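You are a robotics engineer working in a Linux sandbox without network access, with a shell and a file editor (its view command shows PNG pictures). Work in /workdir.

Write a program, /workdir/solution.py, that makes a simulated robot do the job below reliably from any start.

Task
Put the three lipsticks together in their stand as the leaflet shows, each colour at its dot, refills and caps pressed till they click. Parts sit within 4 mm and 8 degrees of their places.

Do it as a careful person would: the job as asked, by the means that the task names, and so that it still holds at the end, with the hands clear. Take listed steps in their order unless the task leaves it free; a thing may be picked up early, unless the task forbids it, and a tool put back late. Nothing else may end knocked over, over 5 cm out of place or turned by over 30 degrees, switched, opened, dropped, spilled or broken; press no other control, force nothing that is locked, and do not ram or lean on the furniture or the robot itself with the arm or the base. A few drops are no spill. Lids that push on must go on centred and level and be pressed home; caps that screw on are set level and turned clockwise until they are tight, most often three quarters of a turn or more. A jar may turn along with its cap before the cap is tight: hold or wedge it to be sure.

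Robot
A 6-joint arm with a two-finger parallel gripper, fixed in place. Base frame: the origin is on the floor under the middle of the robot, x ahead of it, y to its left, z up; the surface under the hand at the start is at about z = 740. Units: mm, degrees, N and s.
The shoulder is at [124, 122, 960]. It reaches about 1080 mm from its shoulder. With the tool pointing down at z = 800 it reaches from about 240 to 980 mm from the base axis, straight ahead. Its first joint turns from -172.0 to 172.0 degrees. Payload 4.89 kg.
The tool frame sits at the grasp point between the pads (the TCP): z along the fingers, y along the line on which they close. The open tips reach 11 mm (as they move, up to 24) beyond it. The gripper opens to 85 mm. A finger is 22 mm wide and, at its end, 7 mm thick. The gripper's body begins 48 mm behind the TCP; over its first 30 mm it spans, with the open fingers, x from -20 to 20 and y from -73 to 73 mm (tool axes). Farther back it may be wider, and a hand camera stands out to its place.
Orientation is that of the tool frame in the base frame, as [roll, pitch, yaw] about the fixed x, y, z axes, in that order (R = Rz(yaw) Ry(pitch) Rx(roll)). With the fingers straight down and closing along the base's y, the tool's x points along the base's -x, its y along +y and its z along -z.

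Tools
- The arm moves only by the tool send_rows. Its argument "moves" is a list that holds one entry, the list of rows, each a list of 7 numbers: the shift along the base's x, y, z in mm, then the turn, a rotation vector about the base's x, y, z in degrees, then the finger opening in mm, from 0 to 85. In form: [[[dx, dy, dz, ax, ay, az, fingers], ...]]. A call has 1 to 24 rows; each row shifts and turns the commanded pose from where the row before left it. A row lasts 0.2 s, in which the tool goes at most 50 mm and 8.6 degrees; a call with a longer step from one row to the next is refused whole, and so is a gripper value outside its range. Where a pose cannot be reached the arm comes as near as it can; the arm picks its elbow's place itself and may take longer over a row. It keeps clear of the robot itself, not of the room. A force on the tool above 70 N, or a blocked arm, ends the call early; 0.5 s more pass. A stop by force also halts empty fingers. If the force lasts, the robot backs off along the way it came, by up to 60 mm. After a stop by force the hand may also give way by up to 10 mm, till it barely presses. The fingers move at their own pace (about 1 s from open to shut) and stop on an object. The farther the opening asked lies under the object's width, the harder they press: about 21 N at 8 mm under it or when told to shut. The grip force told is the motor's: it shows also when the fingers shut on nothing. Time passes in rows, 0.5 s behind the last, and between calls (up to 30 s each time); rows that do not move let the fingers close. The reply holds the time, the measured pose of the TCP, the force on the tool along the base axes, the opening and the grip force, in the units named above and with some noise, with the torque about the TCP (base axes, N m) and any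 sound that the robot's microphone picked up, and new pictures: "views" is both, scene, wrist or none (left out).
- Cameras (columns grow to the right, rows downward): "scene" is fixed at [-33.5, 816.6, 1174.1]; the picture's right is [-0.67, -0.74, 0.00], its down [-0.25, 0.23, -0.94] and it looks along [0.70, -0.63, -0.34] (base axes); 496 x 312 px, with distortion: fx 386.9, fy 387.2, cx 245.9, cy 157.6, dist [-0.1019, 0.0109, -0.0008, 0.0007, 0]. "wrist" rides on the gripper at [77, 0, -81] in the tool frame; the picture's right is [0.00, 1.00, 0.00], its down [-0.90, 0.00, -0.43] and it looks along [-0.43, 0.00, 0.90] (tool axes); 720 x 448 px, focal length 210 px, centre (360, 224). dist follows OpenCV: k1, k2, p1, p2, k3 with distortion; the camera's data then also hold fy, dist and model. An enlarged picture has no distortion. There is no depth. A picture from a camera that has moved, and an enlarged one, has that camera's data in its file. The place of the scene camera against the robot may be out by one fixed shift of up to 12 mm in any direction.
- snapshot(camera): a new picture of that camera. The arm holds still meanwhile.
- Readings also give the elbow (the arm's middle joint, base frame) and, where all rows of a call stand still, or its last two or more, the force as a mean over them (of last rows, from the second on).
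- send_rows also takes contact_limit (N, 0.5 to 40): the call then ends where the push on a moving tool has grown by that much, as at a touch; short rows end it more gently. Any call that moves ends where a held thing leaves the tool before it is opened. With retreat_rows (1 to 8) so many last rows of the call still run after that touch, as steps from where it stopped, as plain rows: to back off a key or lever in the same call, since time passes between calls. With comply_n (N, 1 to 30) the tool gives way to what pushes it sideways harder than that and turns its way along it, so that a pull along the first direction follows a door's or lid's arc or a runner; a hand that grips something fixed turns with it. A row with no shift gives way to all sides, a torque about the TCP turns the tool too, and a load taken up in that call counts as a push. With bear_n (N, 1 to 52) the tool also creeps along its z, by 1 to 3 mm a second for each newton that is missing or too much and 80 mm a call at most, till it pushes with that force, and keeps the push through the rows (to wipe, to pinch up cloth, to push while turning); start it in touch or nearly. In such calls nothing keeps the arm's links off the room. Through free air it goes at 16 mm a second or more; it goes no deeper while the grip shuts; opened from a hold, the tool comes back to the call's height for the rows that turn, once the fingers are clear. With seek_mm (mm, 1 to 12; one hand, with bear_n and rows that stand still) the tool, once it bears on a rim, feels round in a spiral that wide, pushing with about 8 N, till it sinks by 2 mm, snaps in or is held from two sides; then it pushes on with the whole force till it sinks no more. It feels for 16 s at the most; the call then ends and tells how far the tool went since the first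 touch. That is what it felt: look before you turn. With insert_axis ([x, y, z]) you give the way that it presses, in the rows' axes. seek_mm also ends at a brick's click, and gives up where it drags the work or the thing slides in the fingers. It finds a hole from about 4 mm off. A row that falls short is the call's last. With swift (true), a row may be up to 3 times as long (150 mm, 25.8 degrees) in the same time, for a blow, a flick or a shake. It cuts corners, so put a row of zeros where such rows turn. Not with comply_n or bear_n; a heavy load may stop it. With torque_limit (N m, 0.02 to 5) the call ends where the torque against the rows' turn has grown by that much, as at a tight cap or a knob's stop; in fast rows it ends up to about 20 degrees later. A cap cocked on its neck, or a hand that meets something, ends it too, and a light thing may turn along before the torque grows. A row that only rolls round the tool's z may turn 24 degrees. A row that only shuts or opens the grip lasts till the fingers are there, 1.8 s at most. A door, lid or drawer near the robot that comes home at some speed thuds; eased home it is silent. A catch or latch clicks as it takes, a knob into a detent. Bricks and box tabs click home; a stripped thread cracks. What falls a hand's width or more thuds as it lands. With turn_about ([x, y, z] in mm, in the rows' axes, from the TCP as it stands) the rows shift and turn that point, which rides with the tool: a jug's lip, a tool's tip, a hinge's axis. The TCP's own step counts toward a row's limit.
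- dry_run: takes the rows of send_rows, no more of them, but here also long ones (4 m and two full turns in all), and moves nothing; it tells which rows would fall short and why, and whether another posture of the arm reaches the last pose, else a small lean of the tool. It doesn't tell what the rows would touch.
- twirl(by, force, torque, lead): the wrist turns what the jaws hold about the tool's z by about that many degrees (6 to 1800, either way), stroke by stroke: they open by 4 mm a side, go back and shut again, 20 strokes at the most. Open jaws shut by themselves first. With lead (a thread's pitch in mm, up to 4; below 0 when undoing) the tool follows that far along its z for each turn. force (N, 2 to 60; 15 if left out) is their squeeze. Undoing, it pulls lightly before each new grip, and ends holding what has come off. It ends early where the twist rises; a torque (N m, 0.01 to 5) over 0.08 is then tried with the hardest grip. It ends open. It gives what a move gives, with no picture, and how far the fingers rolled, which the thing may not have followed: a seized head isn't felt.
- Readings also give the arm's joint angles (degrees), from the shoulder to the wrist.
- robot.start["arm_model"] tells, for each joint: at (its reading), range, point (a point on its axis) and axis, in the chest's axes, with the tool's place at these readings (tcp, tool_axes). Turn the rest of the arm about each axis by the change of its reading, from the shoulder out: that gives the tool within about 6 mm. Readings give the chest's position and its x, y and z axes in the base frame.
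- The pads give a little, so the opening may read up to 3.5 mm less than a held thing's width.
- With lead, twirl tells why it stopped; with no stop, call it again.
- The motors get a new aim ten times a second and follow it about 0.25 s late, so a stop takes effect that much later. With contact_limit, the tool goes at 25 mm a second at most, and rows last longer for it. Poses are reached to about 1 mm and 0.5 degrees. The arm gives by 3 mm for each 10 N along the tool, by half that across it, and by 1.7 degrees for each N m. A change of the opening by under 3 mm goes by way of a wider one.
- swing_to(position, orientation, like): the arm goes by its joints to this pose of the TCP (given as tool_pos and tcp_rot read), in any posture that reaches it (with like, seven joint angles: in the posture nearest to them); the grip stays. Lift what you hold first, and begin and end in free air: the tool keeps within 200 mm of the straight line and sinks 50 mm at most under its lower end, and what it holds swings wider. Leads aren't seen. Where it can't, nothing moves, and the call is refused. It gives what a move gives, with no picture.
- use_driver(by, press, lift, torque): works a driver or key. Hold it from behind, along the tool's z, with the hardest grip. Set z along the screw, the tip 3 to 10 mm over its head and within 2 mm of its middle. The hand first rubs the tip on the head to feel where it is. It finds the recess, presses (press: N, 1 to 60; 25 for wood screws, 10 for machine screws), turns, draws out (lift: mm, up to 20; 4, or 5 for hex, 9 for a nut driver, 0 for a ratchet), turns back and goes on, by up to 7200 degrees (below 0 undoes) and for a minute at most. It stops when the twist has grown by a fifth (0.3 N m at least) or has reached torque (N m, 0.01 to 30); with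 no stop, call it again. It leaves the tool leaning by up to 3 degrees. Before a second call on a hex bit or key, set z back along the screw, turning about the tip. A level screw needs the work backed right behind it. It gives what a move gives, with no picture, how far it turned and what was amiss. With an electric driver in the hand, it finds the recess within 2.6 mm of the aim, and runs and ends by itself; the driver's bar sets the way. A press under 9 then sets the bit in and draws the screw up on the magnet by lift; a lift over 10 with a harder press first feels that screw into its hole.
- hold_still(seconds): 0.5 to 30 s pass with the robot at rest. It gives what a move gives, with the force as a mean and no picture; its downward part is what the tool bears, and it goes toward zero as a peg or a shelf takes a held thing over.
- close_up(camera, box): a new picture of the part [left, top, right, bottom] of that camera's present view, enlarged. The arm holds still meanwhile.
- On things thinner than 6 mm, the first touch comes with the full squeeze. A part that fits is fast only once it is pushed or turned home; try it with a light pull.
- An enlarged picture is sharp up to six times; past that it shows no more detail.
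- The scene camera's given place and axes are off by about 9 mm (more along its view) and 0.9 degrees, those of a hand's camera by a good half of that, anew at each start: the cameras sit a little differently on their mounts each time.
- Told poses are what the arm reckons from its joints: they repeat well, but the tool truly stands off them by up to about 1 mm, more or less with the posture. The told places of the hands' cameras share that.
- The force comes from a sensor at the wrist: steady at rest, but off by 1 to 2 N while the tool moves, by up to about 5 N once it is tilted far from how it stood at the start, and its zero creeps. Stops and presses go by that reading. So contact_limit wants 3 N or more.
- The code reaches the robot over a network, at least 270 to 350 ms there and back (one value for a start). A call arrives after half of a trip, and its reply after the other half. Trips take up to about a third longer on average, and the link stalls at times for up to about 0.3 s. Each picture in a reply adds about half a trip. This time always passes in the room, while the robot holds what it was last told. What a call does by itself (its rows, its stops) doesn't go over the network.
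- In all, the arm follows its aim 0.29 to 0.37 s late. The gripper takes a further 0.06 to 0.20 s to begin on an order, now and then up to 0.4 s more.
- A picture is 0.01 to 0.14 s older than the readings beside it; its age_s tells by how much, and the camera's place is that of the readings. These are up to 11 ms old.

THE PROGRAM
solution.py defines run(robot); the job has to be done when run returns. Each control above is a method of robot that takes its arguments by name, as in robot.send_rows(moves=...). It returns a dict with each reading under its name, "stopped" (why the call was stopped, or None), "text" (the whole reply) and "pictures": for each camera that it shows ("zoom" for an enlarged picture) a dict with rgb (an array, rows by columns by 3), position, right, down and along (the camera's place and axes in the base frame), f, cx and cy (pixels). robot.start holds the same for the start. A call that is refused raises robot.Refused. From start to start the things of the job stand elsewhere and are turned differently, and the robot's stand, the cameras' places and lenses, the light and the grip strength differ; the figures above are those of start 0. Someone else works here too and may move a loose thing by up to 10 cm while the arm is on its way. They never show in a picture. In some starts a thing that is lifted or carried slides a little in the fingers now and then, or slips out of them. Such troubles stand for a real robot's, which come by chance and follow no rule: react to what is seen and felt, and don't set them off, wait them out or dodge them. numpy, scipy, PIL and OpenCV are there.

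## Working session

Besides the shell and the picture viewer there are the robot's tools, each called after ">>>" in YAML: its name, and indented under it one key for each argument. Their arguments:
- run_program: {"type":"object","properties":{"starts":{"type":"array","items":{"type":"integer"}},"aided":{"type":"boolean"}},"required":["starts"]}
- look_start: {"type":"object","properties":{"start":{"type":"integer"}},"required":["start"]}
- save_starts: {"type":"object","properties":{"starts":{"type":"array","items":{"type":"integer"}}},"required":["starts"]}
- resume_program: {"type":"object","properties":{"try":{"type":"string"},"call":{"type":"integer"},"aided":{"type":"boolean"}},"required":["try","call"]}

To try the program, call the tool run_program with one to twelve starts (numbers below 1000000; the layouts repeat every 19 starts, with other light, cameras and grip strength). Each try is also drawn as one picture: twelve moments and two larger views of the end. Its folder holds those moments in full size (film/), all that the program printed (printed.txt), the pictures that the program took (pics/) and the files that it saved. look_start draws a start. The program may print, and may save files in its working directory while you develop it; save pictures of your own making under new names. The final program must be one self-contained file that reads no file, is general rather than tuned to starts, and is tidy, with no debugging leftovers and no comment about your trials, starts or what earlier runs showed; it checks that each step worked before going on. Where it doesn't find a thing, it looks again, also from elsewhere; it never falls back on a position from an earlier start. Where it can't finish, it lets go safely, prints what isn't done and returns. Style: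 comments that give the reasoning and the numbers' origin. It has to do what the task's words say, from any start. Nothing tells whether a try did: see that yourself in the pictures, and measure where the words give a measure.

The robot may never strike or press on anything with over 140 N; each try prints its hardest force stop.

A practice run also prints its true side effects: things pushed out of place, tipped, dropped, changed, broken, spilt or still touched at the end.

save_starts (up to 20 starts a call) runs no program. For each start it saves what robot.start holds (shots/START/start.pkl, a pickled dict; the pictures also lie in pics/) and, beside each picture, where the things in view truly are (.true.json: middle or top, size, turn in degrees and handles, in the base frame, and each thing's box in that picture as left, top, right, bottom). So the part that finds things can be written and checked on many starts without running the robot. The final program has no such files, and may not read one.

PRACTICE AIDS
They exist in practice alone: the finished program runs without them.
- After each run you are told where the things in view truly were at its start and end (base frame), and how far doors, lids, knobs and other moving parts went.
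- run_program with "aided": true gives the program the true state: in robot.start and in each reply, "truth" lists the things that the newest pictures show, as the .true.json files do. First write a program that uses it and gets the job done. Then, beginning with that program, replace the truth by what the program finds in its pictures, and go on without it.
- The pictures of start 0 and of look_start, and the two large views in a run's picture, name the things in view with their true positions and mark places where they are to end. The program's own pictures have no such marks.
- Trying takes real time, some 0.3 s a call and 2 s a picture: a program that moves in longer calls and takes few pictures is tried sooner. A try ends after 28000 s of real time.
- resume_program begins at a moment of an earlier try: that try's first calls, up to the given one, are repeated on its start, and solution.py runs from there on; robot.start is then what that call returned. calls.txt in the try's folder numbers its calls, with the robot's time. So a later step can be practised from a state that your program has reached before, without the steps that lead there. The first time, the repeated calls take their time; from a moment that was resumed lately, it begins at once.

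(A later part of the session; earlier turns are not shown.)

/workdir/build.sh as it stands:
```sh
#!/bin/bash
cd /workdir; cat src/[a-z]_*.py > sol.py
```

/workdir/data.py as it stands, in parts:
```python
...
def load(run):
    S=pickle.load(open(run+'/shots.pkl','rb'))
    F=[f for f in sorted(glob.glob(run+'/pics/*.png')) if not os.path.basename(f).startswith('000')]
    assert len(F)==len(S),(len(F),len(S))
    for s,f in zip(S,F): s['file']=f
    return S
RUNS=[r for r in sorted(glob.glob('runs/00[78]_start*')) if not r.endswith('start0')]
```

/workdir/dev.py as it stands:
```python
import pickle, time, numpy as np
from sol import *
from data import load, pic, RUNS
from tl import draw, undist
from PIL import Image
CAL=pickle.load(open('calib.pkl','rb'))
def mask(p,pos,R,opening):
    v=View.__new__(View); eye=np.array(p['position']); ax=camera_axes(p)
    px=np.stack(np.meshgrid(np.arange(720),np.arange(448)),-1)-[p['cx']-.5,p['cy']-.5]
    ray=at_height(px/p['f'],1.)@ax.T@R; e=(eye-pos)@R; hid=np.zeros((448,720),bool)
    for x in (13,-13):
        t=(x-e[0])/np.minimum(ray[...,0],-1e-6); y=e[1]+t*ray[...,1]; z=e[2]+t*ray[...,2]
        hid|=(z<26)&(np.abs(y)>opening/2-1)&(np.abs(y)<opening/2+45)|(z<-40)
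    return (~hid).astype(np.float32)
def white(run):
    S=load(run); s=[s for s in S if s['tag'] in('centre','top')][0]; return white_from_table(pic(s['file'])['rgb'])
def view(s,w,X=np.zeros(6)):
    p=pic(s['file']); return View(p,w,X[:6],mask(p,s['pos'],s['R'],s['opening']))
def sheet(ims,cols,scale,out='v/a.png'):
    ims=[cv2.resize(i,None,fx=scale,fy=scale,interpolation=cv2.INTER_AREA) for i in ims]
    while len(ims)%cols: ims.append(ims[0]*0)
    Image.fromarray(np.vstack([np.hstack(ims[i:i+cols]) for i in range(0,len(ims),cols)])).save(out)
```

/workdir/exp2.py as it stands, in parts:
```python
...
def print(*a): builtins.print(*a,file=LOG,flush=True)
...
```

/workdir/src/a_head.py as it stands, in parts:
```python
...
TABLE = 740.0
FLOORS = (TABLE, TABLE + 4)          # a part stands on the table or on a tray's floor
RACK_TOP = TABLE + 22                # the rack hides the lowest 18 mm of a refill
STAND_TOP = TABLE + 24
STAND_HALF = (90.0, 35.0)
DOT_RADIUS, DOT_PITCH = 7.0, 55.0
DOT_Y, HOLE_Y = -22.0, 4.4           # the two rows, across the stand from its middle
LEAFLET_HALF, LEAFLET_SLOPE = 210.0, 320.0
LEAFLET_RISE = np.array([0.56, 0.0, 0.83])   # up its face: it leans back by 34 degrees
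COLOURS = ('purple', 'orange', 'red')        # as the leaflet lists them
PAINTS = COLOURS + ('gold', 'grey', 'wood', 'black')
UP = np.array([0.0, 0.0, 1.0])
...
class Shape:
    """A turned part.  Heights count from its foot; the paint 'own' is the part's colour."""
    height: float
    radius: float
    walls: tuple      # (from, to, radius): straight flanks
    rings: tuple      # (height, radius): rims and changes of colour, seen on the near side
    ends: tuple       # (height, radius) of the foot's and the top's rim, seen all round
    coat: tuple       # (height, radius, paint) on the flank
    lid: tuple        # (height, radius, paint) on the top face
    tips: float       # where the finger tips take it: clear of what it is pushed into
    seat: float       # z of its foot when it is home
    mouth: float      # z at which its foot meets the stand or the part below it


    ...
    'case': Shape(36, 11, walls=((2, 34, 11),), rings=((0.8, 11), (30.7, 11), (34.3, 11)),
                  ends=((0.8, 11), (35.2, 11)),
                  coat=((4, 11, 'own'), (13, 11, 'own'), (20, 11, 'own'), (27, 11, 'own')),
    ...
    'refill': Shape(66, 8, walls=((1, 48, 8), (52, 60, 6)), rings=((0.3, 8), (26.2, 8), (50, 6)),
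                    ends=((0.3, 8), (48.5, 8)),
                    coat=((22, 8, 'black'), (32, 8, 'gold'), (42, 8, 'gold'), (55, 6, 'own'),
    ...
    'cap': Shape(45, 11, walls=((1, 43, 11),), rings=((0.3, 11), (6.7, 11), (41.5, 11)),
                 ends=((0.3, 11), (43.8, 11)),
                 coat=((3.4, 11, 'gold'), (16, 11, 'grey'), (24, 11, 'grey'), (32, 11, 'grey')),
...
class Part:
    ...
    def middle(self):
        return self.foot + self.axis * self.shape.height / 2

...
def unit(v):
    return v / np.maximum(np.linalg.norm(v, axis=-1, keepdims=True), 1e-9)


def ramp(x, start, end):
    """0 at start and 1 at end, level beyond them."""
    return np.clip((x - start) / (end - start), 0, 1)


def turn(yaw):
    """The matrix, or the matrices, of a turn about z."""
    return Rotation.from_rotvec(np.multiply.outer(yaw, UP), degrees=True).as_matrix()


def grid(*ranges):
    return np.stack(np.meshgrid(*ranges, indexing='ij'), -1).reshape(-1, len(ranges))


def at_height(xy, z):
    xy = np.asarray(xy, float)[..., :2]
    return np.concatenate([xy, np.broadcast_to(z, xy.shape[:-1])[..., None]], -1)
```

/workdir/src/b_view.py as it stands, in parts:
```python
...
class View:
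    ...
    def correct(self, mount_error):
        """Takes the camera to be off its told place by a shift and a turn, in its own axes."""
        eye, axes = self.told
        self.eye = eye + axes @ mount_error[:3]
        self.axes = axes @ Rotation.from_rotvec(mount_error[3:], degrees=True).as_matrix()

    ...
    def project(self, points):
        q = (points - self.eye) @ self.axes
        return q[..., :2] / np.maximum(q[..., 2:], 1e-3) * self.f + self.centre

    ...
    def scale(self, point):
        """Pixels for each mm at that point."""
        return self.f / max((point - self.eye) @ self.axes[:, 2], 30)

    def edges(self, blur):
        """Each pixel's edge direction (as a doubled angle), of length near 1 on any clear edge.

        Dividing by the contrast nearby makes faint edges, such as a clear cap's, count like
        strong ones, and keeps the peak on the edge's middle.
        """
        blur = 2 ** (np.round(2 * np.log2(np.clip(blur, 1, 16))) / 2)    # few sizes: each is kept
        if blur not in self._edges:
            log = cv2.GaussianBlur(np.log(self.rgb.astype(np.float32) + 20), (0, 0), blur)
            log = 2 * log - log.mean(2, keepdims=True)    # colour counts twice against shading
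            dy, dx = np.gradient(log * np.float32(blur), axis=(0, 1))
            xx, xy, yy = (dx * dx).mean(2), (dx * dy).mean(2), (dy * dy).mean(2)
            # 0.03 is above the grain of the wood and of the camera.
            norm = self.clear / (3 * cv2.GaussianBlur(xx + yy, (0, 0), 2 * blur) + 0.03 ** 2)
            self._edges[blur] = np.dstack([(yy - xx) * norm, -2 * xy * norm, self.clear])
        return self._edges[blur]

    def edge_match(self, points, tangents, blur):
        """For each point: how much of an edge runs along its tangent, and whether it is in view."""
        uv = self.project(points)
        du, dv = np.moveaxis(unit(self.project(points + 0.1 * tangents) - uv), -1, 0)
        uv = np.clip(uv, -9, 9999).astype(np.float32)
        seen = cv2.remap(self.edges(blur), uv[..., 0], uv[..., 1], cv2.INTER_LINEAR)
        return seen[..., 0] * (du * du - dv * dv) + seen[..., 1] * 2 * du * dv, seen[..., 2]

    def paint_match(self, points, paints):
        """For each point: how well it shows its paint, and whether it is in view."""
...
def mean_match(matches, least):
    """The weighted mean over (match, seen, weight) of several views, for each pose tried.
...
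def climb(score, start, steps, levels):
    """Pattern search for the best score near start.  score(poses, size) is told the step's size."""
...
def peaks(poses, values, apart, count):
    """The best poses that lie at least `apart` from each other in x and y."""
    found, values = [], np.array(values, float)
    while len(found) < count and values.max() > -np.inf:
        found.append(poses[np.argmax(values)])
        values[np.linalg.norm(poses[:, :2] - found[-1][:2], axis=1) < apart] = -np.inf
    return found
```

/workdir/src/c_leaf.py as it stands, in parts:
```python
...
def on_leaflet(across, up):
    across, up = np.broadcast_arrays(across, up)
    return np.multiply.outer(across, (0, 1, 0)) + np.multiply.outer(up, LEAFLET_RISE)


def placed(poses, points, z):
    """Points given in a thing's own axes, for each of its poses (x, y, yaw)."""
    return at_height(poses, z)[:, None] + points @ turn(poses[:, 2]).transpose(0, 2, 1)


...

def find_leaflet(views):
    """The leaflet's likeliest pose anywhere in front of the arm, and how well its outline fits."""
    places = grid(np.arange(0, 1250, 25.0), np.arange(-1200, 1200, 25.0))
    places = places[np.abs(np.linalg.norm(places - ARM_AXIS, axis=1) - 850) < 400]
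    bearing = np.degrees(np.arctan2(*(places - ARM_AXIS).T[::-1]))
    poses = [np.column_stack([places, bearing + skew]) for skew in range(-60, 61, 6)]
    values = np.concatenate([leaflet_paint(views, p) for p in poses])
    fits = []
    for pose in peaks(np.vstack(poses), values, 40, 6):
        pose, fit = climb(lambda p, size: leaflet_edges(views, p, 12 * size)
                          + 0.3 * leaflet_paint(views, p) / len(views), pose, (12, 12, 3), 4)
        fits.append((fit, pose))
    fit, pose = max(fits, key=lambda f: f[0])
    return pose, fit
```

```bash
cd /workdir; python3 - <<'E'
import re
s=open('src/a_head.py').read()
s=s.replace("LEAFLET_HALF, LEAFLET_SLOPE = 210.0, 320.0","LEAFLET_HALF, LEAFLET_SLOPE = 213.0, 310.0").replace("np.array([0.56, 0.0, 0.83])   # up its face: it leans back by 34 degrees","np.array([0.52, 0.0, 0.854])  # up its face: it leans back by 31 degrees")
open('src/a_head.py','w').write(s)
s=open('src/c_leaf.py').read()
s=s.replace('''def find_leaflet(views):''','''def leaflet_print(views, pose):
    """How full of edges the face is, from 0 to 1: the drawings tell it from a plain wall."""
    face = on_leaflet(*grid(np.linspace(-180, 180, 40), np.linspace(30, 280, 28)).T)
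    points = placed(pose[None], face, TABLE)
    matches = []
    for view in views:
        blur = 4 * view.scale(points[0].mean(0))
        level, seen = view.edge_match(points, turn(pose[2])[:, 1], blur)
        matches.append((np.abs(level), seen, 1.0))
    return float(ramp(mean_match(matches, 0.5)[0], 0.03, 0.12))


def find_leaflet(views):''').replace("fits.append((fit, pose))","fits.append((fit * leaflet_print(views, pose), pose))")
open('src/c_leaf.py','w').write(s)
E
cat > src/d_stand.py <<'E'


# ---------------------------------------------------------------------------------------------
# The stand.  Its pose is its middle and the yaw of its length; the dots lie on its -y side.
# ---------------------------------------------------------------------------------------------
def circle(radius, count):
    """Points and tangents of a level circle about the origin."""
    angle = np.linspace(0, 2 * np.pi, count, endpoint=False)
    out = at_height(np.column_stack([np.cos(angle), np.sin(angle)]), 0.0)
    return radius * out, np.cross(UP, out)


@dataclass
class Stand:
    pose: np.ndarray
    order: tuple          # the dots' colours along its x

    def place(self, colour, y):
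        x = DOT_PITCH * (self.order.index(colour) - 1)
        return at_height(self.pose, STAND_TOP) + turn(self.pose[2]) @ (x, y, 0)

    def dot(self, colour):
        return self.place(colour, DOT_Y)

    def hole(self, colour):
        return self.place(colour, HOLE_Y)


def dot_paint(views, colour, places):
    """The colour inside the dot and marble round it; a case or a lipstick has none round it."""
    centres = at_height(places, STAND_TOP)[:, None]
    inside = mean_match([(*v.paint_match(centres + circle(4, 5)[0], PAINTS.index(colour)), 1.0)
                         for v in views], 0.5)
    around = mean_match([(*v.paint_match(centres + circle(10.5, 8)[0], PAINTS.index('grey')), 1.0)
                         for v in views], 0.5)
    return inside * around


def dot_score(views, colour, places, blur):
    rim, tangents = circle(DOT_RADIUS, 48)
    points = at_height(places, STAND_TOP)[:, None] + rim
    edges = mean_match([(*v.edge_match(points, tangents, blur * v.scale(points[0, 0])), 1.0)
                        for v in views], 0.5)
    return edges * (0.3 + 0.7 * np.sqrt(dot_paint(views, colour, places)))


def find_dots(views, colour, places, count=1):
    """Up to `count` dots of this colour near the given places, each as (centre, score)."""
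    found = []
    for place in peaks(places, dot_paint(views, colour, places), 10, count + 1):
        place, score = climb(lambda p, size: dot_score(views, colour, p, max(2 * size, 0.3)),
                             place, (1.6, 1.6), 7)
        if score > GOOD_DOT and all(np.linalg.norm(place - c[:2]) > 5 for c, _ in found):
            found.append((at_height(place, STAND_TOP), score))
    return sorted(found, key=lambda f: -f[1])[:count]


def stand_outline(views, pose):
    """How well the edges of the top face and the rims of the holes fit."""
    (x, y), along = STAND_HALF, np.linspace(-0.9, 0.9, 12)[:, None]
    lines = [((0, s * y, 0) + along * (x, 0, 0), (1, 0, 0)) for s in (-1, 1)]
    lines += [((s * x, 0, 0) + along * (0, y, 0), (0, 1, 0)) for s in (-1, 1)]
    rim, round_it = circle(11.8, 16)
    lines += [(rim + (k * DOT_PITCH, HOLE_Y, 0), round_it) for k in (-1, 0, 1)]
    points = placed(pose[None], np.vstack([p for p, _ in lines]), STAND_TOP)
    tangents = np.vstack([0 * p + t for p, t in lines]) @ turn(pose[2]).T
    return mean_match([(*v.edge_match(points, tangents, 2 * v.scale(points[0, 0])), 1.0)
                       for v in views], 0.5)[0]


def find_stand(views, places):
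    """The stand, from three dots in a row in any order; None if they are not seen."""
    dots = {colour: find_dots(views, colour, places, 3) for colour in COLOURS}
    best, best_fit = None, 0.1
    for order in itertools.permutations(COLOURS):
        for (a, _), (b, _), (c, _) in itertools.product(*(dots[colour] for colour in order)):
            # 6 mm allow for the scale that a camera misplaced by 8 mm sees.
            if abs(np.linalg.norm(c - a) - 2 * DOT_PITCH) > 6 or np.linalg.norm(a + c - 2 * b) > 6:
                continue
            yaw = np.degrees(np.arctan2(c[1] - a[1], c[0] - a[0]))
            pose = np.append(((a + b + c) / 3 - turn(yaw) @ (0, DOT_Y, 0))[:2], yaw)
            fit = stand_outline(views, pose)
            if fit > best_fit:
                best, best_fit = Stand(pose, order), fit
    return best


def square(centre, half, step):
    return centre[:2] + grid(*[np.arange(-half, half + step / 2, step)] * 2)


def dots_near(view, stand, reach):
    """The dots that this view shows within `reach` of where the stand has them, by colour."""
    found = {c: find_dots([view], c, square(stand.dot(c), reach, 2)) for c in COLOURS}
    return {c: dots[0][0] for c, dots in found.items()
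            if dots and np.linalg.norm(dots[0][0] - stand.dot(c)) < 1.5 * reach}


def fit_stand(stand, dots):
    """The stand moved onto the dots seen.  With a single dot it keeps its yaw."""
    def misses(pose):
        moved = Stand(pose, stand.order)
        return np.concatenate([(moved.dot(c) - dot)[:2] for c, dot in dots.items()]
                              + [0.1 * (pose[2:] - stand.pose[2])])
    return Stand(least_squares(misses, stand.pose, loss='soft_l1', f_scale=0.3).x, stand.order)


def fit_mount(views, stand):
    """The hand camera's true place on its mount, from the dots seen from several sides.

    Returns the camera's error (shift, turn), the stand, and the typical miss in mm.
    """
    seen = [(view, colour, view.project(dot))
            for view in views for colour, dot in dots_near(view, stand, 16).items()]

    def misses(x):
        moved = Stand(x[6:], stand.order)
        for view in views:
            view.correct(x[:6])
        on_dots = [(v.project(moved.dot(c)) - pixel) / v.scale(moved.dot(c)) for v, c, pixel in seen]
        # A dot is good to 0.15 mm; the mount is told to about 4 mm and half a degree.
        return np.concatenate([np.ravel(on_dots) / 0.15, x[:3] / 4, x[3:6] / 0.5])

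    if len(seen) < 9:
        return None, stand, np.inf
    fit = least_squares(misses, np.append(np.zeros(6), stand.pose), loss='soft_l1')
    fit = least_squares(misses, fit.x, loss='cauchy', f_scale=2)
    return fit.x[:6], Stand(fit.x[6:], stand.order), 0.15 * np.percentile(np.abs(fit.fun[:-6]), 75)
E
cat > src/e_parts.py <<'E'


# ---------------------------------------------------------------------------------------------
# The parts: cases, refills and caps
# ---------------------------------------------------------------------------------------------
class Silhouette:
    """Where a turned part's edges and paints appear to one camera, for many poses at once."""

    def __init__(self, view, part, feet, axes, sunk):
        self.view, self.part, self.sunk = view, part, sunk
        self.feet, self.axes = feet[:, None], np.broadcast_to(axes, feet.shape)[:, None]
        to_eye = view.eye - self.feet
        self.eye_height = (to_eye * self.axes).sum(-1)
        aside = to_eye - self.eye_height[..., None] * self.axes
        self.eye_aside = np.maximum(np.linalg.norm(aside, axis=-1), 1e-6)
        self.front = unit(aside)
        self.side = np.cross(self.axes, self.front)
        # Seen from within 6 degrees of the axis the flank shows nothing, from 17 on all.
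        self.flank = ramp((self.eye_aside - part.shape.radius) / np.linalg.norm(to_eye, axis=-1),
                          0.1, 0.3)
        self.top = 1.0 * (self.eye_height > part.shape.height)

    def points(self, height, radius, angle):
        """Points at an angle round the axis from the camera's side, and the tangents round it."""
        cos, sin = np.cos(angle)[..., None], np.sin(angle)[..., None]
        along = self.feet + np.reshape(height, (-1, 1)) * self.axes
        return along + radius * (cos * self.front + sin * self.side), cos * self.side - sin * self.front

    def grazing(self, radius):
        return np.arccos(np.minimum(radius / self.eye_aside, 1))

    def edges(self, blur):
        shape, near, far = self.part.shape, np.linspace(-0.8, 0.8, 10), np.linspace(-1, 1, 18)
        lines = []
        for (low, high, radius), sign in itertools.product(shape.walls, (-1, 1)):
            heights = np.arange(max(low, self.sunk + 1), high, 2.5)
            points, _ = self.points(heights, radius, sign * self.grazing(radius))
            lines.append((points, np.broadcast_to(self.axes, points.shape), self.flank))
        for height, radius in shape.rings:
            if height >= self.sunk:
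                lines.append((*self.points(height, radius, near * self.grazing(radius)), self.flank))
        (foot, foot_radius), (top, top_radius) = shape.ends
        beyond = np.pi + far * 0.85 * (np.pi - self.grazing(top_radius))
        lines.append((*self.points(foot, foot_radius, beyond), 1 - self.top))
        lines.append((*self.points(top, top_radius, beyond), self.top * (self.part.kind != 'refill')))
        lines.append((*self.points(top, top_radius, near * 1.5), 1 - self.flank))
        points, tangents, weights = self.join(lines)
        blur *= self.view.scale(self.feet[0, 0] + self.axes[0, 0] * shape.height / 2)
        return (*self.view.edge_match(points, tangents, blur), weights)

    def paints(self):
        shape, spots = self.part.shape, []
        for rows, angles, weight in ((shape.coat, np.array([-0.7, 0, 0.7]), self.flank),
                                     (shape.lid, np.arange(5) * 0.4 * np.pi, self.top)):
            for height, radius, paint in rows:
                if height > self.sunk:
                    points, _ = self.points(height, radius, angles)
                    index = PAINTS.index(self.part.colour if paint == 'own' else paint)
                    spots.append((points, np.full(points.shape[:2], index), weight))
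        points, paints, weights = self.join(spots)
        return (*self.view.paint_match(points, paints), weights)

    @staticmethod
    def join(pieces):
        return (np.concatenate([p for p, _, _ in pieces], 1),
                np.concatenate([q for _, q, _ in pieces], 1),
                np.concatenate([np.broadcast_to(w, p.shape[:2]) for p, _, w in pieces], 1))


def part_paint(views, part, feet, axes, sunk):
    return mean_match([Silhouette(v, part, feet, axes, sunk).paints() for v in views], 0.6)


def part_score(views, part, feet, axes, sunk, blur):
    """Near 1 for a perfect match.  `sunk` is how much of the part, from its foot, is hidden."""
    shown = [Silhouette(v, part, feet, axes, sunk) for v in views]
    edges = mean_match([s.edges(blur) for s in shown], 0.6)
    return edges * (0.2 + 0.8 * mean_match([s.paints() for s in shown], 0.6))


def showing(views, point):
    """The views whose frame holds this point, or nearly."""
    return [v for v in views if np.all(np.abs(v.project(point) / v.rgb.shape[1::-1] - 0.5) < 0.55)]


def fit_part(views, part, moves, sunk=0.0, levels=5):
    """The part moved to where it matches best, with its score.

    Each of `moves` is the first step of one freedom: a shift, and a change of the axis, which
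    turns the part about its middle.
    """
    views, moves = showing(views, part.middle), np.array(moves, float)
    if not views:
        return Part(part.kind, part.colour, part.foot, part.axis)

    def pose(amounts):
        change = amounts @ moves
        axes = unit(part.axis + change[..., 3:])
        return part.middle + change[..., :3] - axes * part.shape.height / 2, axes

    def score(amounts, size):
        return part_score(views, part, *pose(amounts), sunk, max(1.6 * size, 0.25))

    best, _ = climb(score, np.zeros(len(moves)), np.ones(len(moves)), levels)
    # Rated at one blur, so that scores from near and far can be held against the same bounds.
    rating = part_score(views, part, *pose(best[None]), sunk, 0.8)[0]
    return Part(part.kind, part.colour, *pose(best), float(rating))


def shifts(*directions):
    return [np.append(2.0 * np.asarray(d, float), np.zeros(3)) for d in directions]


def hidden_foot(kind):
    return RACK_TOP - FLOORS[1] if kind == 'refill' else 0.0


def find_upright(views, kind, colour, places, count):
    """The best matches of a part that stands at one of the places, best first."""
    part, found = Part(kind, colour, None), []
    feet = at_height(places, np.mean(FLOORS))
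    for foot in peaks(feet, part_paint(views, part, feet, UP, hidden_foot(kind)), 14, count):
        found.append(fit_part(views, Part(kind, colour, foot), shifts(*np.eye(3)),
                              hidden_foot(kind), levels=4))
    return sorted(found, key=lambda p: -p.score)
E
echo "ARM_AXIS = np.array([60.0, 0.0]); GOOD_DOT=0.25" > src/z_tmp.py; ./build.sh
cat > t.py <<'E'
from dev import *
for run in RUNS:
    S=load(run); l=[t for t in S[-1]['T'] if 'leaflet' in t['name']][0]; yaw=l['yaw']+90; foot=np.array(l['centre'])-turn(yaw)@[96.5,0,0]
    w=white(run); t0=time.time()
    V=[view(s,w) for s in S if s['tag']=='survey']; T=[s for s in S if s['tag']=='cal'][0]['T']
    places=(foot+at_height(grid(np.arange(-450,0,4.),np.arange(-600,600,4.)),0)@turn(yaw).T)[:,:2]
    st=[find_stand(V[i:i+2],places) for i in (2,0,4)]; t1=time.time()
    print(run[5:],[None if s is None else (s.pose-CAL[run][1]).round(1).tolist() for s in st],st[0].order)
    C=[view(s,w) for s in S if s['tag']=='cal']
    print('  dots',[[round(d[0][1],2) if (d:=find_dots([v],c,square(st[0].dot(c),16,2))) else 0 for c in COLOURS] for v in C])
    X,s2,miss=fit_mount(C,st[0]); t2=time.time()
    print('  cal',X.round(2),(X-CAL[run][0][:6]).round(2),(s2.pose-CAL[run][1]).round(2),round(miss,2),'t',round(t1-t0,1),round(t2-t1,1))
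    for v in V: v.correct(X)
    for kind,cols in (('case',COLOURS),('refill',COLOURS),('cap',['clear'])):
        o=[]
        for c in cols:
            F=find_upright(V,kind,c,places,12 if kind=='cap' else 4)
            name={'case':c+' lipstick case','refill':c+' refill','cap':'clear cap'}[kind]
            tr=np.array([[*t['centre'][:2],t['foot_top_z'][0]] for t in T if t['name']==name])
            for f in F[:len(tr)+1]:
                d=f.foot-tr[np.argmin(np.linalg.norm(f.foot-tr,axis=1))]
                o.append(f'{f.score:.2f}'+(str(d.round(1)) if np.linalg.norm(d)<12 else ' x'))
        print('  ',kind,' '.join(o),round(time.time()-t2,1))
E
python3 t.py
```

```text
007_start2 [[4.0, 1.3, -0.2], [0.5, 1.0, -0.1], [8.0, 1.5, -0.3]] ('red', 'orange', 'purple')
  dots [[0.77, 0.7, 0.76], [0.76, 0.67, 0.7], [0.75, 0.68, 0.75], [0.76, 0.68, 0.75], [0.73, 0.68, 0.76], [0.73, 0.69, 0.75]]
  cal [ 2.66  0.36  6.09  0.29  0.03 -0.11] [ 0.   -0.05 -0.01 -0.01 -0.   -0.  ] [ 0.01 -0.    0.  ] 0.11 t 1.9 2.5
   case 0.44[-0.5  0.1  0.2] 0.44[-0.3  0.1  0. ] 0.36[-0.4  0.7  0. ] 0.36[-0.3  0.5  0. ] 0.41[0.2 0.6 0.2] 0.41[0.2 0.6 0.2] 1.8
   refill 0.43[0.7 0.1 0. ] 0.26 x 0.36[ 0.2 -0.1  0. ] 0.27 x 0.41[ 0.1  0.7 -0.2] 0.27 x 3.6
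   cap 0.47[0.2 1.  0.5] 0.37[0.1 0.1 0. ] 0.32[0.8 0.5 0.2] 0.17 x 4.3
007_start7 [[2.3, -1.8, -0.5], [4.0, -4.4, -0.4], [0.3, 1.7, -0.5]] ('red', 'orange', 'purple')
  dots [[0.47, 0.47, 0.45], [0.39, 0.41, 0.41], [0.38, 0.42, 0.39], [0.45, 0.44, 0], [0.48, 0.45, 0.38], [0.49, 0.46, 0.41]]
  cal [ 3.22  0.03 -5.17  0.12  0.05 -0.47] [-0.14 -0.03 -0.19  0.02  0.01  0.01] [-0.06 -0.02 -0.05] 0.14 t 1.8 1.9
   case 0.26[-1.2  1.5  0.2] 0.26[-1.2  1.5  0.2] 0.33[ 0.   1.2 -0.8] 0.03 x 0.26[-0.2  1.  -1. ] 0.26[-0.2  1.  -1. ] 1.5
   refill 0.40[-0.2  0.5  1. ] 0.23 x 0.35[-1.   1.8  0.5] 0.25 x 0.38[-0.5  0.8  1.2] 0.25 x 3.2
   cap 0.42[ 0.2  1.5 -0.5] 0.36[0. 1. 1.] 0.34[-0.2  0.5  0.8] 0.03 x 3.9
008_start10 [[-2.8, -1.4, -0.3], None, [-1.1, -3.4, -0.1]] ('red', 'orange', 'purple')
  dots [[0.62, 0.57, 0.5], [0.55, 0.55, 0.49], [0.66, 0.55, 0.5], [0.57, 0.47, 0.29], [0.65, 0.57, 0.53], [0.63, 0.49, 0.5]]
  cal [-3.81  0.04  3.5  -0.27  0.42 -0.04] [ 0.14  0.16  0.1   0.04 -0.04  0.01] [ 0.02 -0.02 -0.  ] 0.07 t 1.8 2.1
   case 0.19[ 0.1  0.1 -1. ] 0.19[ 0.2  0.2 -1. ] 0.36[-1.3 -0.1  2. ] 0.31[ 0.1 -1.7 -4.2] 0.25[ 0.9  0.3 -0.8] 0.06 x 1.5
   refill 0.39[ 0.8 -0.6  0. ] 0.39[ 0.6 -0.2 -0.2] 0.34[ 0.4 -0.1 -0.8] 0.23 x 0.38[-0.1 -0.1 -0.2] 0.38[-0.   0.  -0.5] 3.1
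   cap 0.40[-0.4 -0.3  1. ] 0.40[-0.5 -0.4  1. ] 0.33[ 0.1  0.2 -0.8] 0.30[0.4 0.6 0. ] 3.9
008_start14 [[-0.8, 0.1, 0.1], [-0.1, -3.4, 0.0], [-1.4, 4.9, 0.0]] ('red', 'orange', 'purple')
  dots [[0.44, 0.4, 0.39], [0.34, 0.35, 0.35], [0.35, 0.36, 0.37], [0.36, 0.47, 0], [0.41, 0.38, 0.35], [0.38, 0.37, 0.36]]
  cal [-0.13  0.97 -6.73 -0.12 -0.1  -0.08] [-0.39 -0.4   0.25 -0.07  0.1  -0.06] [ 0.23 -0.18  0.05] 0.17 t 1.6 2.1
   case 0.27[ 1.2  0.3 -1.2] 0.27[ 1.1  0.3 -1.2] 0.27[ 0.6  0.2 -0.5] 0.26[ 0.3  0.9 -1.5] 0.34[ 1.1 -1.3 -2.2] 0.34[ 0.9 -0.7 -1.8] 1.7
   refill 0.42[-0.4 -0.5  0.8] 0.42[-0.4 -0.4  0.5] 0.37[ 0.5 -0.   0.5] 0.24 x 0.42[ 0.1 -0.1  0.5] 0.24 x 3.5
   cap 0.42[ 0.7  0.1 -0.5] 0.37[ 0.4 -0.5  0.8] 0.34[ 0.1 -0.2  0.5] 0.07 x 4.3
008_start17 [[8.9, -4.2, -0.1], [8.3, -2.9, 0.0], [9.2, -8.6, -0.0]] ('red', 'orange', 'purple')
  dots [[0.79, 0.7, 0.76], [0.79, 0.7, 0.77], [0.76, 0.69, 0.77], [0.79, 0.69, 0.77], [0.81, 0.69, 0.75], [0.78, 0.7, 0.77]]
  cal [ 0.67 -6.28  0.27  0.26  0.58  0.05] [ 0.02  0.03  0.    0.01 -0.    0.  ] [-0.   -0.   -0.01] 0.11 t 1.9 2.2
   case 0.42[ 0.3  0.5 -2. ] 0.42[ 0.3  0.6 -2. ] 0.40[ 0.3  0.3 -1.2] 0.40[ 0.1  0.3 -1.2] 0.34[-0.   1.5 -0.5] 0.34[ 0.3  1.2 -0.8] 1.6
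   refill 0.44[-0.6  0.6  0.2] 0.25 x 0.40[-0.8  0.9 -0.2] 0.26 x 0.42[-1.3  0.7  0.2] 0.26 x 3.3
   cap 0.43[ 0.1  0.3 -1.5] 0.05 x 0.02 x 0.02 x 4.1
008_start3 [[-2.8, 4.1, -0.3], [-1.7, 5.7, -0.6], [-4.3, 4.2, -0.1]] ('red', 'orange', 'purple')
  dots [[0.66, 0.6, 0.68], [0.66, 0.61, 0.64], [0, 0.57, 0.64], [0.65, 0.59, 0.68], [0.66, 0.61, 0.64], [0.67, 0.6, 0.68]]
  cal [-4.54 -0.29  2.33 -0.29 -0.02 -0.3 ] [ 0.17 -0.   -0.03  0.   -0.04  0.03] [-0.01  0.   -0.03] 0.11 t 1.6 2.0
   case 0.33[ 0.2 -1.  -1. ] 0.33[ 0.3 -1.  -1. ] 0.40[-0.  -0.5 -0.2] 0.40[ 0.1 -0.5 -0.2] 0.29[ 0.  -0.3 -0.8] 0.06 x 1.6
   refill 0.43[-0.6 -0.9  0.5] 0.22 x 0.36[-0.3 -0.3 -0.2] 0.26 x 0.40[-0.3 -0.5  0. ] 0.26 x 3.5
   cap 0.46[ 0.5  0.  -0.5] 0.41[0.  0.2 0.2] 0.38[-0.3 -0.5  0.5] 0.04 x 4.2
008_start4 [[-1.0, -7.8, 0.1], [-1.8, -8.1, 0.1], [-0.4, -8.4, -0.1]] ('red', 'orange', 'purple')
  dots [[0.62, 0.52, 0.54], [0.52, 0.47, 0.54], [0.53, 0.5, 0.48], [0.55, 0.48, 0.52], [0.52, 0.54, 0.53], [0.61, 0.57, 0.52]]
  cal [ 7.11 -0.73 -0.95 -0.03  0.16  0.08] [ 0.04 -0.28 -0.02 -0.06 -0.01 -0.04] [0.01 0.01 0.01] 0.1 t 1.5 2.4
   case 0.17[-0.3  0.7 -0.5] 0.15[0.4 3.1 2.2] 0.38[ 1.5 -1.6 -2.2] 0.37[ 1.3 -0.6 -1.5] 0.36[ 1.1 -0.1 -1. ] 0.36[ 1.   0.6 -0.5] 1.7
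   refill 0.38[-0.2  1.4 -0.2] 0.18 x 0.34[ 0.   1.1 -0.2] 0.21 x 0.35[-0.1  1.1 -0.2] 0.21 x 3.6
   cap 0.40[ 0.9  0.5 -0.5] 0.34[-0.6  1.3  0.2] 0.30[0.2 1.1 0.2] 0.09 x 4.4
008_start5 [[6.5, 4.8, -0.5], [7.9, 5.6, -0.3], [5.2, 6.4, -0.5]] ('red', 'orange', 'purple')
  dots [[0.64, 0.54, 0.55], [0.56, 0.53, 0.57], [0.51, 0.5, 0.49], [0.65, 0.55, 0], [0.59, 0.57, 0.56], [0.59, 0.56, 0.55]]
  cal [-2.81 -7.69 -3.65 -0.28 -0.36 -0.43] [ 0.04 -0.04  0.04 -0.   -0.01 -0.  ] [ 0.02 -0.01 -0.01] 0.07 t 1.4 2.1
   case 0.43[0.7 0.8 2. ] 0.43[0.6 1.  2.2] 0.33 x 0.12 x 0.34[-0.5  0.1 -0.5] 0.34[-0.6  0.2 -0.2] 1.7
   refill 0.43[ 0.4  0.2 -0.8] 0.43[ 0.2  0.2 -0.8] 0.35[ 0.2  0.2 -0.5] 0.23 x 0.40[-0.2  0.3 -1. ] 0.24 x 3.5
   cap 0.44[0.3 0.1 1.8] 0.44[0.3 0.1 1.8] 0.43[-0.6  0.4 -1.2] 0.33[ 0.3 -0.6  0. ] 4.2
008_start6 [[5.4, 7.4, -0.1], [-0.2, 7.8, 0.0], [10.7, 6.6, -0.2]] ('red', 'orange', 'purple')
  dots [[0.7, 0.62, 0.67], [0.68, 0.6, 0.68], [0.67, 0.62, 0.67], [0.67, 0.52, 0], [0.64, 0.62, 0.67], [0.62, 0.63, 0.67]]
  cal [ 1.23 -6.22  6.35  0.36  0.08  0.05] [ 0.    0.01 -0.01 -0.    0.   -0.01] [ 0.01 -0.01 -0.02] 0.1 t 1.9 2.0
   case 0.31[ 1.7  0.1 -3.2] 0.30[ 2.   0.  -3.2] 0.29[-0.1  0.5 -0.5] 0.29[-0.1  0.6 -0.5] 0.36[ 1.9  1.2 -3. ] 0.35[ 1.9  1.1 -2.8] 1.6
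   refill 0.36[ 0.7 -0.3  1.2] 0.20 x 0.30[-0.1  0.1  0. ] 0.20 x 0.35[ 0.3 -0.5  0.8] 0.20 x 3.3
   cap 0.35[-1.1  0.1  0. ] 0.31[0.  0.1 0.5] 0.04 x 0.04 x 4.1
```

```bash
cd /workdir; python3 - <<'E'
s=open('src/a_head.py').read()
s=s.replace("""    coat: tuple ""","""    bore: tuple       # (height, radius) of an opening in the top, if there is one
    coat: tuple """)
s=s.replace("ends=((0.8, 11), (35.2, 11)),","ends=((0.8, 11), (35.2, 11)), bore=((35.5, 8.7),),").replace("ends=((0.3, 8), (48.5, 8)),","ends=((0.3, 8), (48.5, 8)), bore=(),").replace("ends=((0.3, 11), (43.8, 11)),","ends=((0.3, 11), (43.8, 11)), bore=(),")
open('src/a_head.py','w').write(s)
s=open('src/e_parts.py').read()
s=s.replace("""        points, tangents, weights = self.join(lines)
""","""        for height, radius in shape.bore:
            lines.append((*self.points(height, radius, far * 0.945 * np.pi), self.top))
        points, tangents, weights = self.join(lines)
""")
s=s.replace("return (*self.view.paint_match(points, paints), weights)","return (*self.view.paint_match(points, paints), weights, paints)")
a=s.index("def part_paint("); b=s.index("def showing(")
s=s[:a]+'''def part_paint(shown):
    """Each of the part's paints must show; one that is out of sight counts as a fair match."""
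    match, seen, weight, paint = (np.hstack(c) for c in zip(*(s.paints() for s in shown)))
    shares = [((match * weight * (paint == p)).sum(1) + 0.2)
              / ((seen * weight * (paint == p)).sum(1) + 0.5) for p in np.unique(paint[0])]
    return np.prod(shares, 0) ** (1 / len(shares)) * ramp(np.min(shares, 0), 0, 0.3) \\
        * ramp((seen * weight).sum(1), 0, 5)


def part_score(views, part, feet, axes, sunk, blur):
    """Near 1 for a perfect match.  `sunk` is how much of the part, from its foot, is hidden."""
    shown = [Silhouette(v, part, feet, axes, sunk) for v in views]
    return mean_match([s.edges(blur) for s in shown], 0.6) * (0.1 + 0.9 * np.sqrt(part_paint(shown)))


'''+s[b:]
s=s.replace("""    for foot in peaks(feet, part_paint(views, part, feet, UP, hidden_foot(kind)), 14, count):
""","""    shown = [Silhouette(v, part, feet, UP, hidden_foot(kind)) for v in views]
    for foot in peaks(feet, part_paint(shown), 14, count):
""")
s=s.replace("""    return sorted(found, key=lambda p: -p.score)
""","""    return distinct(found)
""")
s=s.replace("def find_upright(",'''def distinct(parts):
    """Best first, and of two that would stand in each other only the better."""
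    kept = []
    for part in sorted(parts, key=lambda p: -p.score):
        if all(np.linalg.norm(part.middle - k.middle) > 15 for k in kept):
            kept.append(part)
    return kept


def find_upright(''')
s=s.replace("*pose(best[None]), sunk, 0.8)","*pose(best[None]), sunk, 1.0)")
open('src/e_parts.py','w').write(s)
s=open('src/b_view.py').read()
s=s.replace("np.clip(blur, 1, 16)","np.clip(blur, 1.4, 16)")
open('src/b_view.py','w').write(s)
s=open('src/d_stand.py').read()
s=s.replace("""        place, score = climb(lambda p, size: dot_score(views, colour, p, max(2 * size, 0.3)),
                             place, (1.6, 1.6), 7)
""","""        place, _ = climb(lambda p, size: dot_score(views, colour, p, max(2 * size, 0.5)),
                         place, (1.6, 1.6), 7)
        score = dot_score(views, colour, place[None], 1.0)[0]
""")
open('src/d_stand.py','w').write(s)
E
./build.sh; python3 t.py
```

```text
007_start2 [[4.0, 1.3, -0.2], [0.5, 1.0, -0.1], [8.0, 1.5, -0.3]] ('red', 'orange', 'purple')
  dots [[np.float64(0.94), np.float64(0.92), np.float64(0.93)], [np.float64(0.94), np.float64(0.89), np.float64(0.88)], [np.float64(0.95), np.float64(0.91), np.float64(0.93)], [np.float64(0.95), np.float64(0.91), np.float64(0.93)], [np.float64(0.95), np.float64(0.9), np.float64(0.93)], [np.float64(0.94), np.float64(0.92), np.float64(0.93)]]
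  cal [ 2.63  0.37  6.1   0.29  0.04 -0.11] [-0.03 -0.04 -0.01 -0.01  0.01 -0.  ] [-0.  0. -0.] 0.11 t 1.8 2.2
   case 0.45[-0.5  0.1  0.2] 0.08 x 0.41[-0.4  0.4 -0.2] 0.06 x 0.45[0.2 0.6 0.2] 0.11 x 1.8
   refill 0.44[0.5 0.1 0. ] 0.01 x 0.41[-0.   0.2 -0.2] 0.14 x 0.44[0.3 0.7 0. ] 0.17 x 3.9
   cap 0.50[0.1 1.  0.5] 0.40[0.1 0.1 0. ] 0.34[ 0.6  0.5 -0.2] 0.07 x 4.8
007_start7 [[2.3, -1.8, -0.5], [4.0, -4.4, -0.4], [0.3, 1.8, -0.5]] ('red', 'orange', 'purple')
  dots [[np.float64(0.82), np.float64(0.8), np.float64(0.8)], [np.float64(0.76), np.float64(0.75), np.float64(0.84)], [np.float64(0.83), np.float64(0.76), np.float64(0.76)], [np.float64(0.85), np.float64(0.77), 0], [np.float64(0.8), np.float64(0.78), np.float64(0.75)], [np.float64(0.84), np.float64(0.81), np.float64(0.77)]]
  cal [ 3.19  0.06 -4.92  0.11  0.07 -0.48] [-0.17 -0.    0.06  0.01  0.03  0.  ] [ 0.02 -0.02  0.01] 0.09 t 1.7 2.1
   case 0.35[-1.5  1.5  0.8] 0.10 x 0.41[ 0.2  1.2 -0.8] 0.04 x 0.35[-0.2  1.5 -0.8] 0.04 x 1.6
   refill 0.42[-0.2  0.5  1.2] 0.00 x 0.38[-0.8  1.8  0.2] 0.21 x 0.41[-0.5  1.   1.2] 0.01 x 3.4
   cap 0.46[ 0.8  1.5 -0.8] 0.39[0.  1.  0.8] 0.34[0.  0.8 0.5] 0.05 x 4.4
008_start10 [[-2.8, -1.4, -0.3], None, [-1.1, -3.4, -0.1]] ('red', 'orange', 'purple')
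  dots [[np.float64(0.86), np.float64(0.84), np.float64(0.82)], [np.float64(0.89), np.float64(0.84), np.float64(0.82)], [np.float64(0.91), np.float64(0.83), np.float64(0.82)], [np.float64(0.89), np.float64(0.77), np.float64(0.36)], [np.float64(0.88), np.float64(0.85), np.float64(0.84)], [np.float64(0.81), np.float64(0.77), np.float64(0.82)]]
  cal [-3.82  0.04  3.48 -0.28  0.42 -0.03] [ 0.14  0.16  0.09  0.04 -0.04  0.02] [ 0.02 -0.01  0.  ] 0.07 t 1.8 2.0
   case 0.28[ 0.1  0.1 -1. ] 0.05 x 0.39[-1.1 -0.3  1.5] 0.05 x 0.33[-0.1  0.1  0. ] 0.09 x 1.6
   refill 0.43[ 0.8 -0.4 -0.2] 0.05 x 0.37[ 0.4 -0.3 -0.2] 0.22 x 0.41[-0.1  0.1 -0.5] 0.05 x 3.4
   cap 0.46[-0.4 -0.2  1. ] 0.37[ 0.4 -0.3 -0.2] 0.36[ 0.2  1.1 -0.8] 0.08 x 4.2
008_start14 [[-0.8, 0.1, 0.1], [-0.1, -3.4, -0.0], [-1.4, 4.9, 0.0]] ('red', 'orange', 'purple')
  dots [[np.float64(0.84), np.float64(0.76), np.float64(0.77)], [np.float64(0.82), np.float64(0.71), np.float64(0.7)], [np.float64(0.8), np.float64(0.72), np.float64(0.63)], [np.float64(0.82), np.float64(0.77), np.float64(0.26)], [np.float64(0.77), np.float64(0.74), np.float64(0.71)], [np.float64(0.82), np.float64(0.72), np.float64(0.74)]]
  cal [ 0.12  1.14 -6.76 -0.08 -0.18 -0.02] [-0.14 -0.24  0.22 -0.03  0.03  0.  ] [ 0.03 -0.09 -0.01] 0.12 t 1.6 1.9
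   case 0.32[ 0.8 -0.2 -1. ] 0.03 x 0.33[ 0.6  0.2 -0.8] 0.20 x 0.39[ 0.2 -1.4 -1.8] 0.09 x 1.6
   refill 0.47[ 0.2 -0.4  0. ] 0.07 x 0.41[ 1.2 -0.   0. ] 0.07 x 0.46[ 0.9  0.1 -0.5] 0.07 x 3.3
   cap 0.45[ 0.  -0.1 -0.2] 0.39[ 1.2 -0.2  0. ] 0.36[ 0.6  0.  -0.2] 0.06 x 4.1
008_start17 [[8.9, -4.3, -0.1], [8.3, -2.9, 0.0], [9.2, -8.6, -0.1]] ('red', 'orange', 'purple')
  dots [[np.float64(0.94), np.float64(0.91), np.float64(0.92)], [np.float64(0.94), np.float64(0.9), np.float64(0.94)], [np.float64(0.94), np.float64(0.91), np.float64(0.93)], [np.float64(0.94), np.float64(0.9), np.float64(0.93)], [np.float64(0.96), np.float64(0.9), np.float64(0.91)], [np.float64(0.95), np.float64(0.91), np.float64(0.93)]]
  cal [ 0.66 -6.26  0.27  0.27  0.58  0.05] [ 0.02  0.04  0.01  0.01 -0.    0.  ] [-0.01 -0.   -0.01] 0.11 t 1.7 1.8
   case 0.45[ 0.2  0.6 -1.8] 0.07 x 0.44[ 0.1  0.3 -1.2] 0.11 x 0.39[-0.   1.5 -0.5] 0.06 x 1.6
   refill 0.45[-0.6  0.6  0.2] 0.03 x 0.43[-0.8  0.9  0. ] 0.03 x 0.45[-1.1  1.   0. ] 0.03 x 3.5
   cap 0.44[ 0.1  0.3 -1.5] 0.34[-1.2  1.3 -0.5] 0.20[-1.3 -3.8  3.2] 0.08 x 4.2
008_start3 [[-2.8, 4.2, -0.3], [-1.7, 5.7, -0.6], [-4.3, 4.2, -0.1]] ('red', 'orange', 'purple')
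  dots [[np.float64(0.89), np.float64(0.85), np.float64(0.84)], [np.float64(0.88), np.float64(0.87), np.float64(0.87)], [0, np.float64(0.84), np.float64(0.91)], [np.float64(0.88), np.float64(0.85), np.float64(0.92)], [np.float64(0.9), np.float64(0.87), np.float64(0.9)], [np.float64(0.88), np.float64(0.84), np.float64(0.83)]]
  cal [-4.52 -0.3   2.33 -0.29 -0.02 -0.3 ] [ 0.18 -0.01 -0.03  0.   -0.05  0.03] [-0.01  0.   -0.02] 0.11 t 1.5 1.8
   case 0.37[ 0.2 -1.1 -1. ] 0.07 x 0.45[-0.  -0.5 -0.5] 0.08 x 0.35[ 0.  -0.3 -0.5] 0.08 x 1.6
   refill 0.45[-0.6 -1.1  0.5] 0.01 x 0.39[-0.1 -0.  -1. ] 0.24 x 0.42[-0.3 -0.5  0. ] 0.01 x 3.2
   cap 0.50[ 0.5  0.  -0.8] 0.42[-0.  -0.3  0. ] 0.41[-0.2  0.2  0.2] 0.08 x 3.9
008_start4 [[-1.0, -7.8, 0.1], [-1.9, -8.1, 0.2], [-0.3, -8.4, -0.0]] ('red', 'orange', 'purple')
  dots [[np.float64(0.88), np.float64(0.84), np.float64(0.82)], [np.float64(0.82), np.float64(0.77), np.float64(0.88)], [np.float64(0.88), np.float64(0.81), np.float64(0.81)], [np.float64(0.87), np.float64(0.8), np.float64(0.82)], [np.float64(0.88), np.float64(0.82), np.float64(0.83)], [np.float64(0.87), np.float64(0.86), np.float64(0.82)]]
  cal [ 7.17 -0.64 -0.96 -0.01  0.15  0.08] [ 0.09 -0.19 -0.02 -0.04 -0.02 -0.04] [ 0.01  0.01 -0.  ] 0.11 t 1.3 1.7
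   case 0.24[-0.3  0.9 -0.5] 0.02 x 0.44[ 1.4 -1.8 -2.2] 0.11 x 0.44[ 1.   0.1 -0.8] 0.09 x 1.5
   refill 0.41[-0.2  1.4 -0.2] 0.07 x 0.37[ 0.   1.1 -0.5] 0.07 x 0.38[ 0.   1.8 -1. ] 0.07 x 3.1
   cap 0.44[ 0.9  0.5 -0.5] 0.39[-0.6  1.3  0.2] 0.31[0.2 0.8 0. ] 0.17 x 3.7
008_start5 [[6.5, 4.8, -0.5], [7.9, 5.5, -0.3], [5.2, 6.4, -0.5]] ('red', 'orange', 'purple')
  dots [[np.float64(0.88), np.float64(0.83), np.float64(0.84)], [np.float64(0.84), np.float64(0.83), np.float64(0.89)], [np.float64(0.88), np.float64(0.81), np.float64(0.82)], [np.float64(0.9), np.float64(0.84), 0], [np.float64(0.9), np.float64(0.84), np.float64(0.84)], [np.float64(0.9), np.float64(0.84), np.float64(0.84)]]
  cal [-2.78 -7.7  -3.66 -0.28 -0.36 -0.43] [ 0.07 -0.05  0.03 -0.01 -0.02 -0.01] [ 0.01 -0.   -0.01] 0.07 t 1.2 1.7
   case 0.39[0.5 0.6 1.8] 0.38[ 3.1  0.1 -3. ] 0.13 x 0.38[-0.5  0.1 -0.5] 0.05 x 1.7
   refill 0.46[ 0.4  0.2 -0.8] 0.00 x 0.40[-0.1 -0.  -0.2] 0.22 x 0.44[-0.3  0.3 -0.8] 0.00 x 3.6
   cap 0.50[0.1 0.3 2. ] 0.46[-0.6  0.2 -1. ] 0.35[ 0.4 -0.3 -0.2] 0.07 x 4.5
008_start6 [[5.4, 7.4, -0.1], [-0.2, 7.8, 0.0], [10.7, 6.6, -0.2]] ('red', 'orange', 'purple')
  dots [[np.float64(0.94), np.float64(0.88), np.float64(0.9)], [np.float64(0.92), np.float64(0.85), np.float64(0.91)], [np.float64(0.93), np.float64(0.88), np.float64(0.9)], [np.float64(0.93), np.float64(0.74), 0], [np.float64(0.89), np.float64(0.88), np.float64(0.9)], [np.float64(0.81), np.float64(0.89), np.float64(0.9)]]
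  cal [ 1.2  -6.24  6.35  0.36  0.08  0.05] [-0.02 -0.02 -0.01 -0.01  0.01 -0.01] [ 0.01  0.   -0.01] 0.11 t 1.6 1.8
   case 0.36[ 1.8  0.  -3.2] 0.07 x 0.34[-0.1  0.4 -0.5] 0.03 x 0.43[ 1.6  1.1 -2.8] 0.07 x 1.6
   refill 0.38[ 0.7 -0.3  1.2] 0.04 x 0.34[ 0.2 -0.1  0.5] 0.21 x 0.39[ 0.3 -0.5  0.8] 0.00 x 3.4
   cap 0.37[-0.8  0.3 -0.2] 0.34[0.  0.1 0.5] 0.06 x 0.06 x 4.3
```

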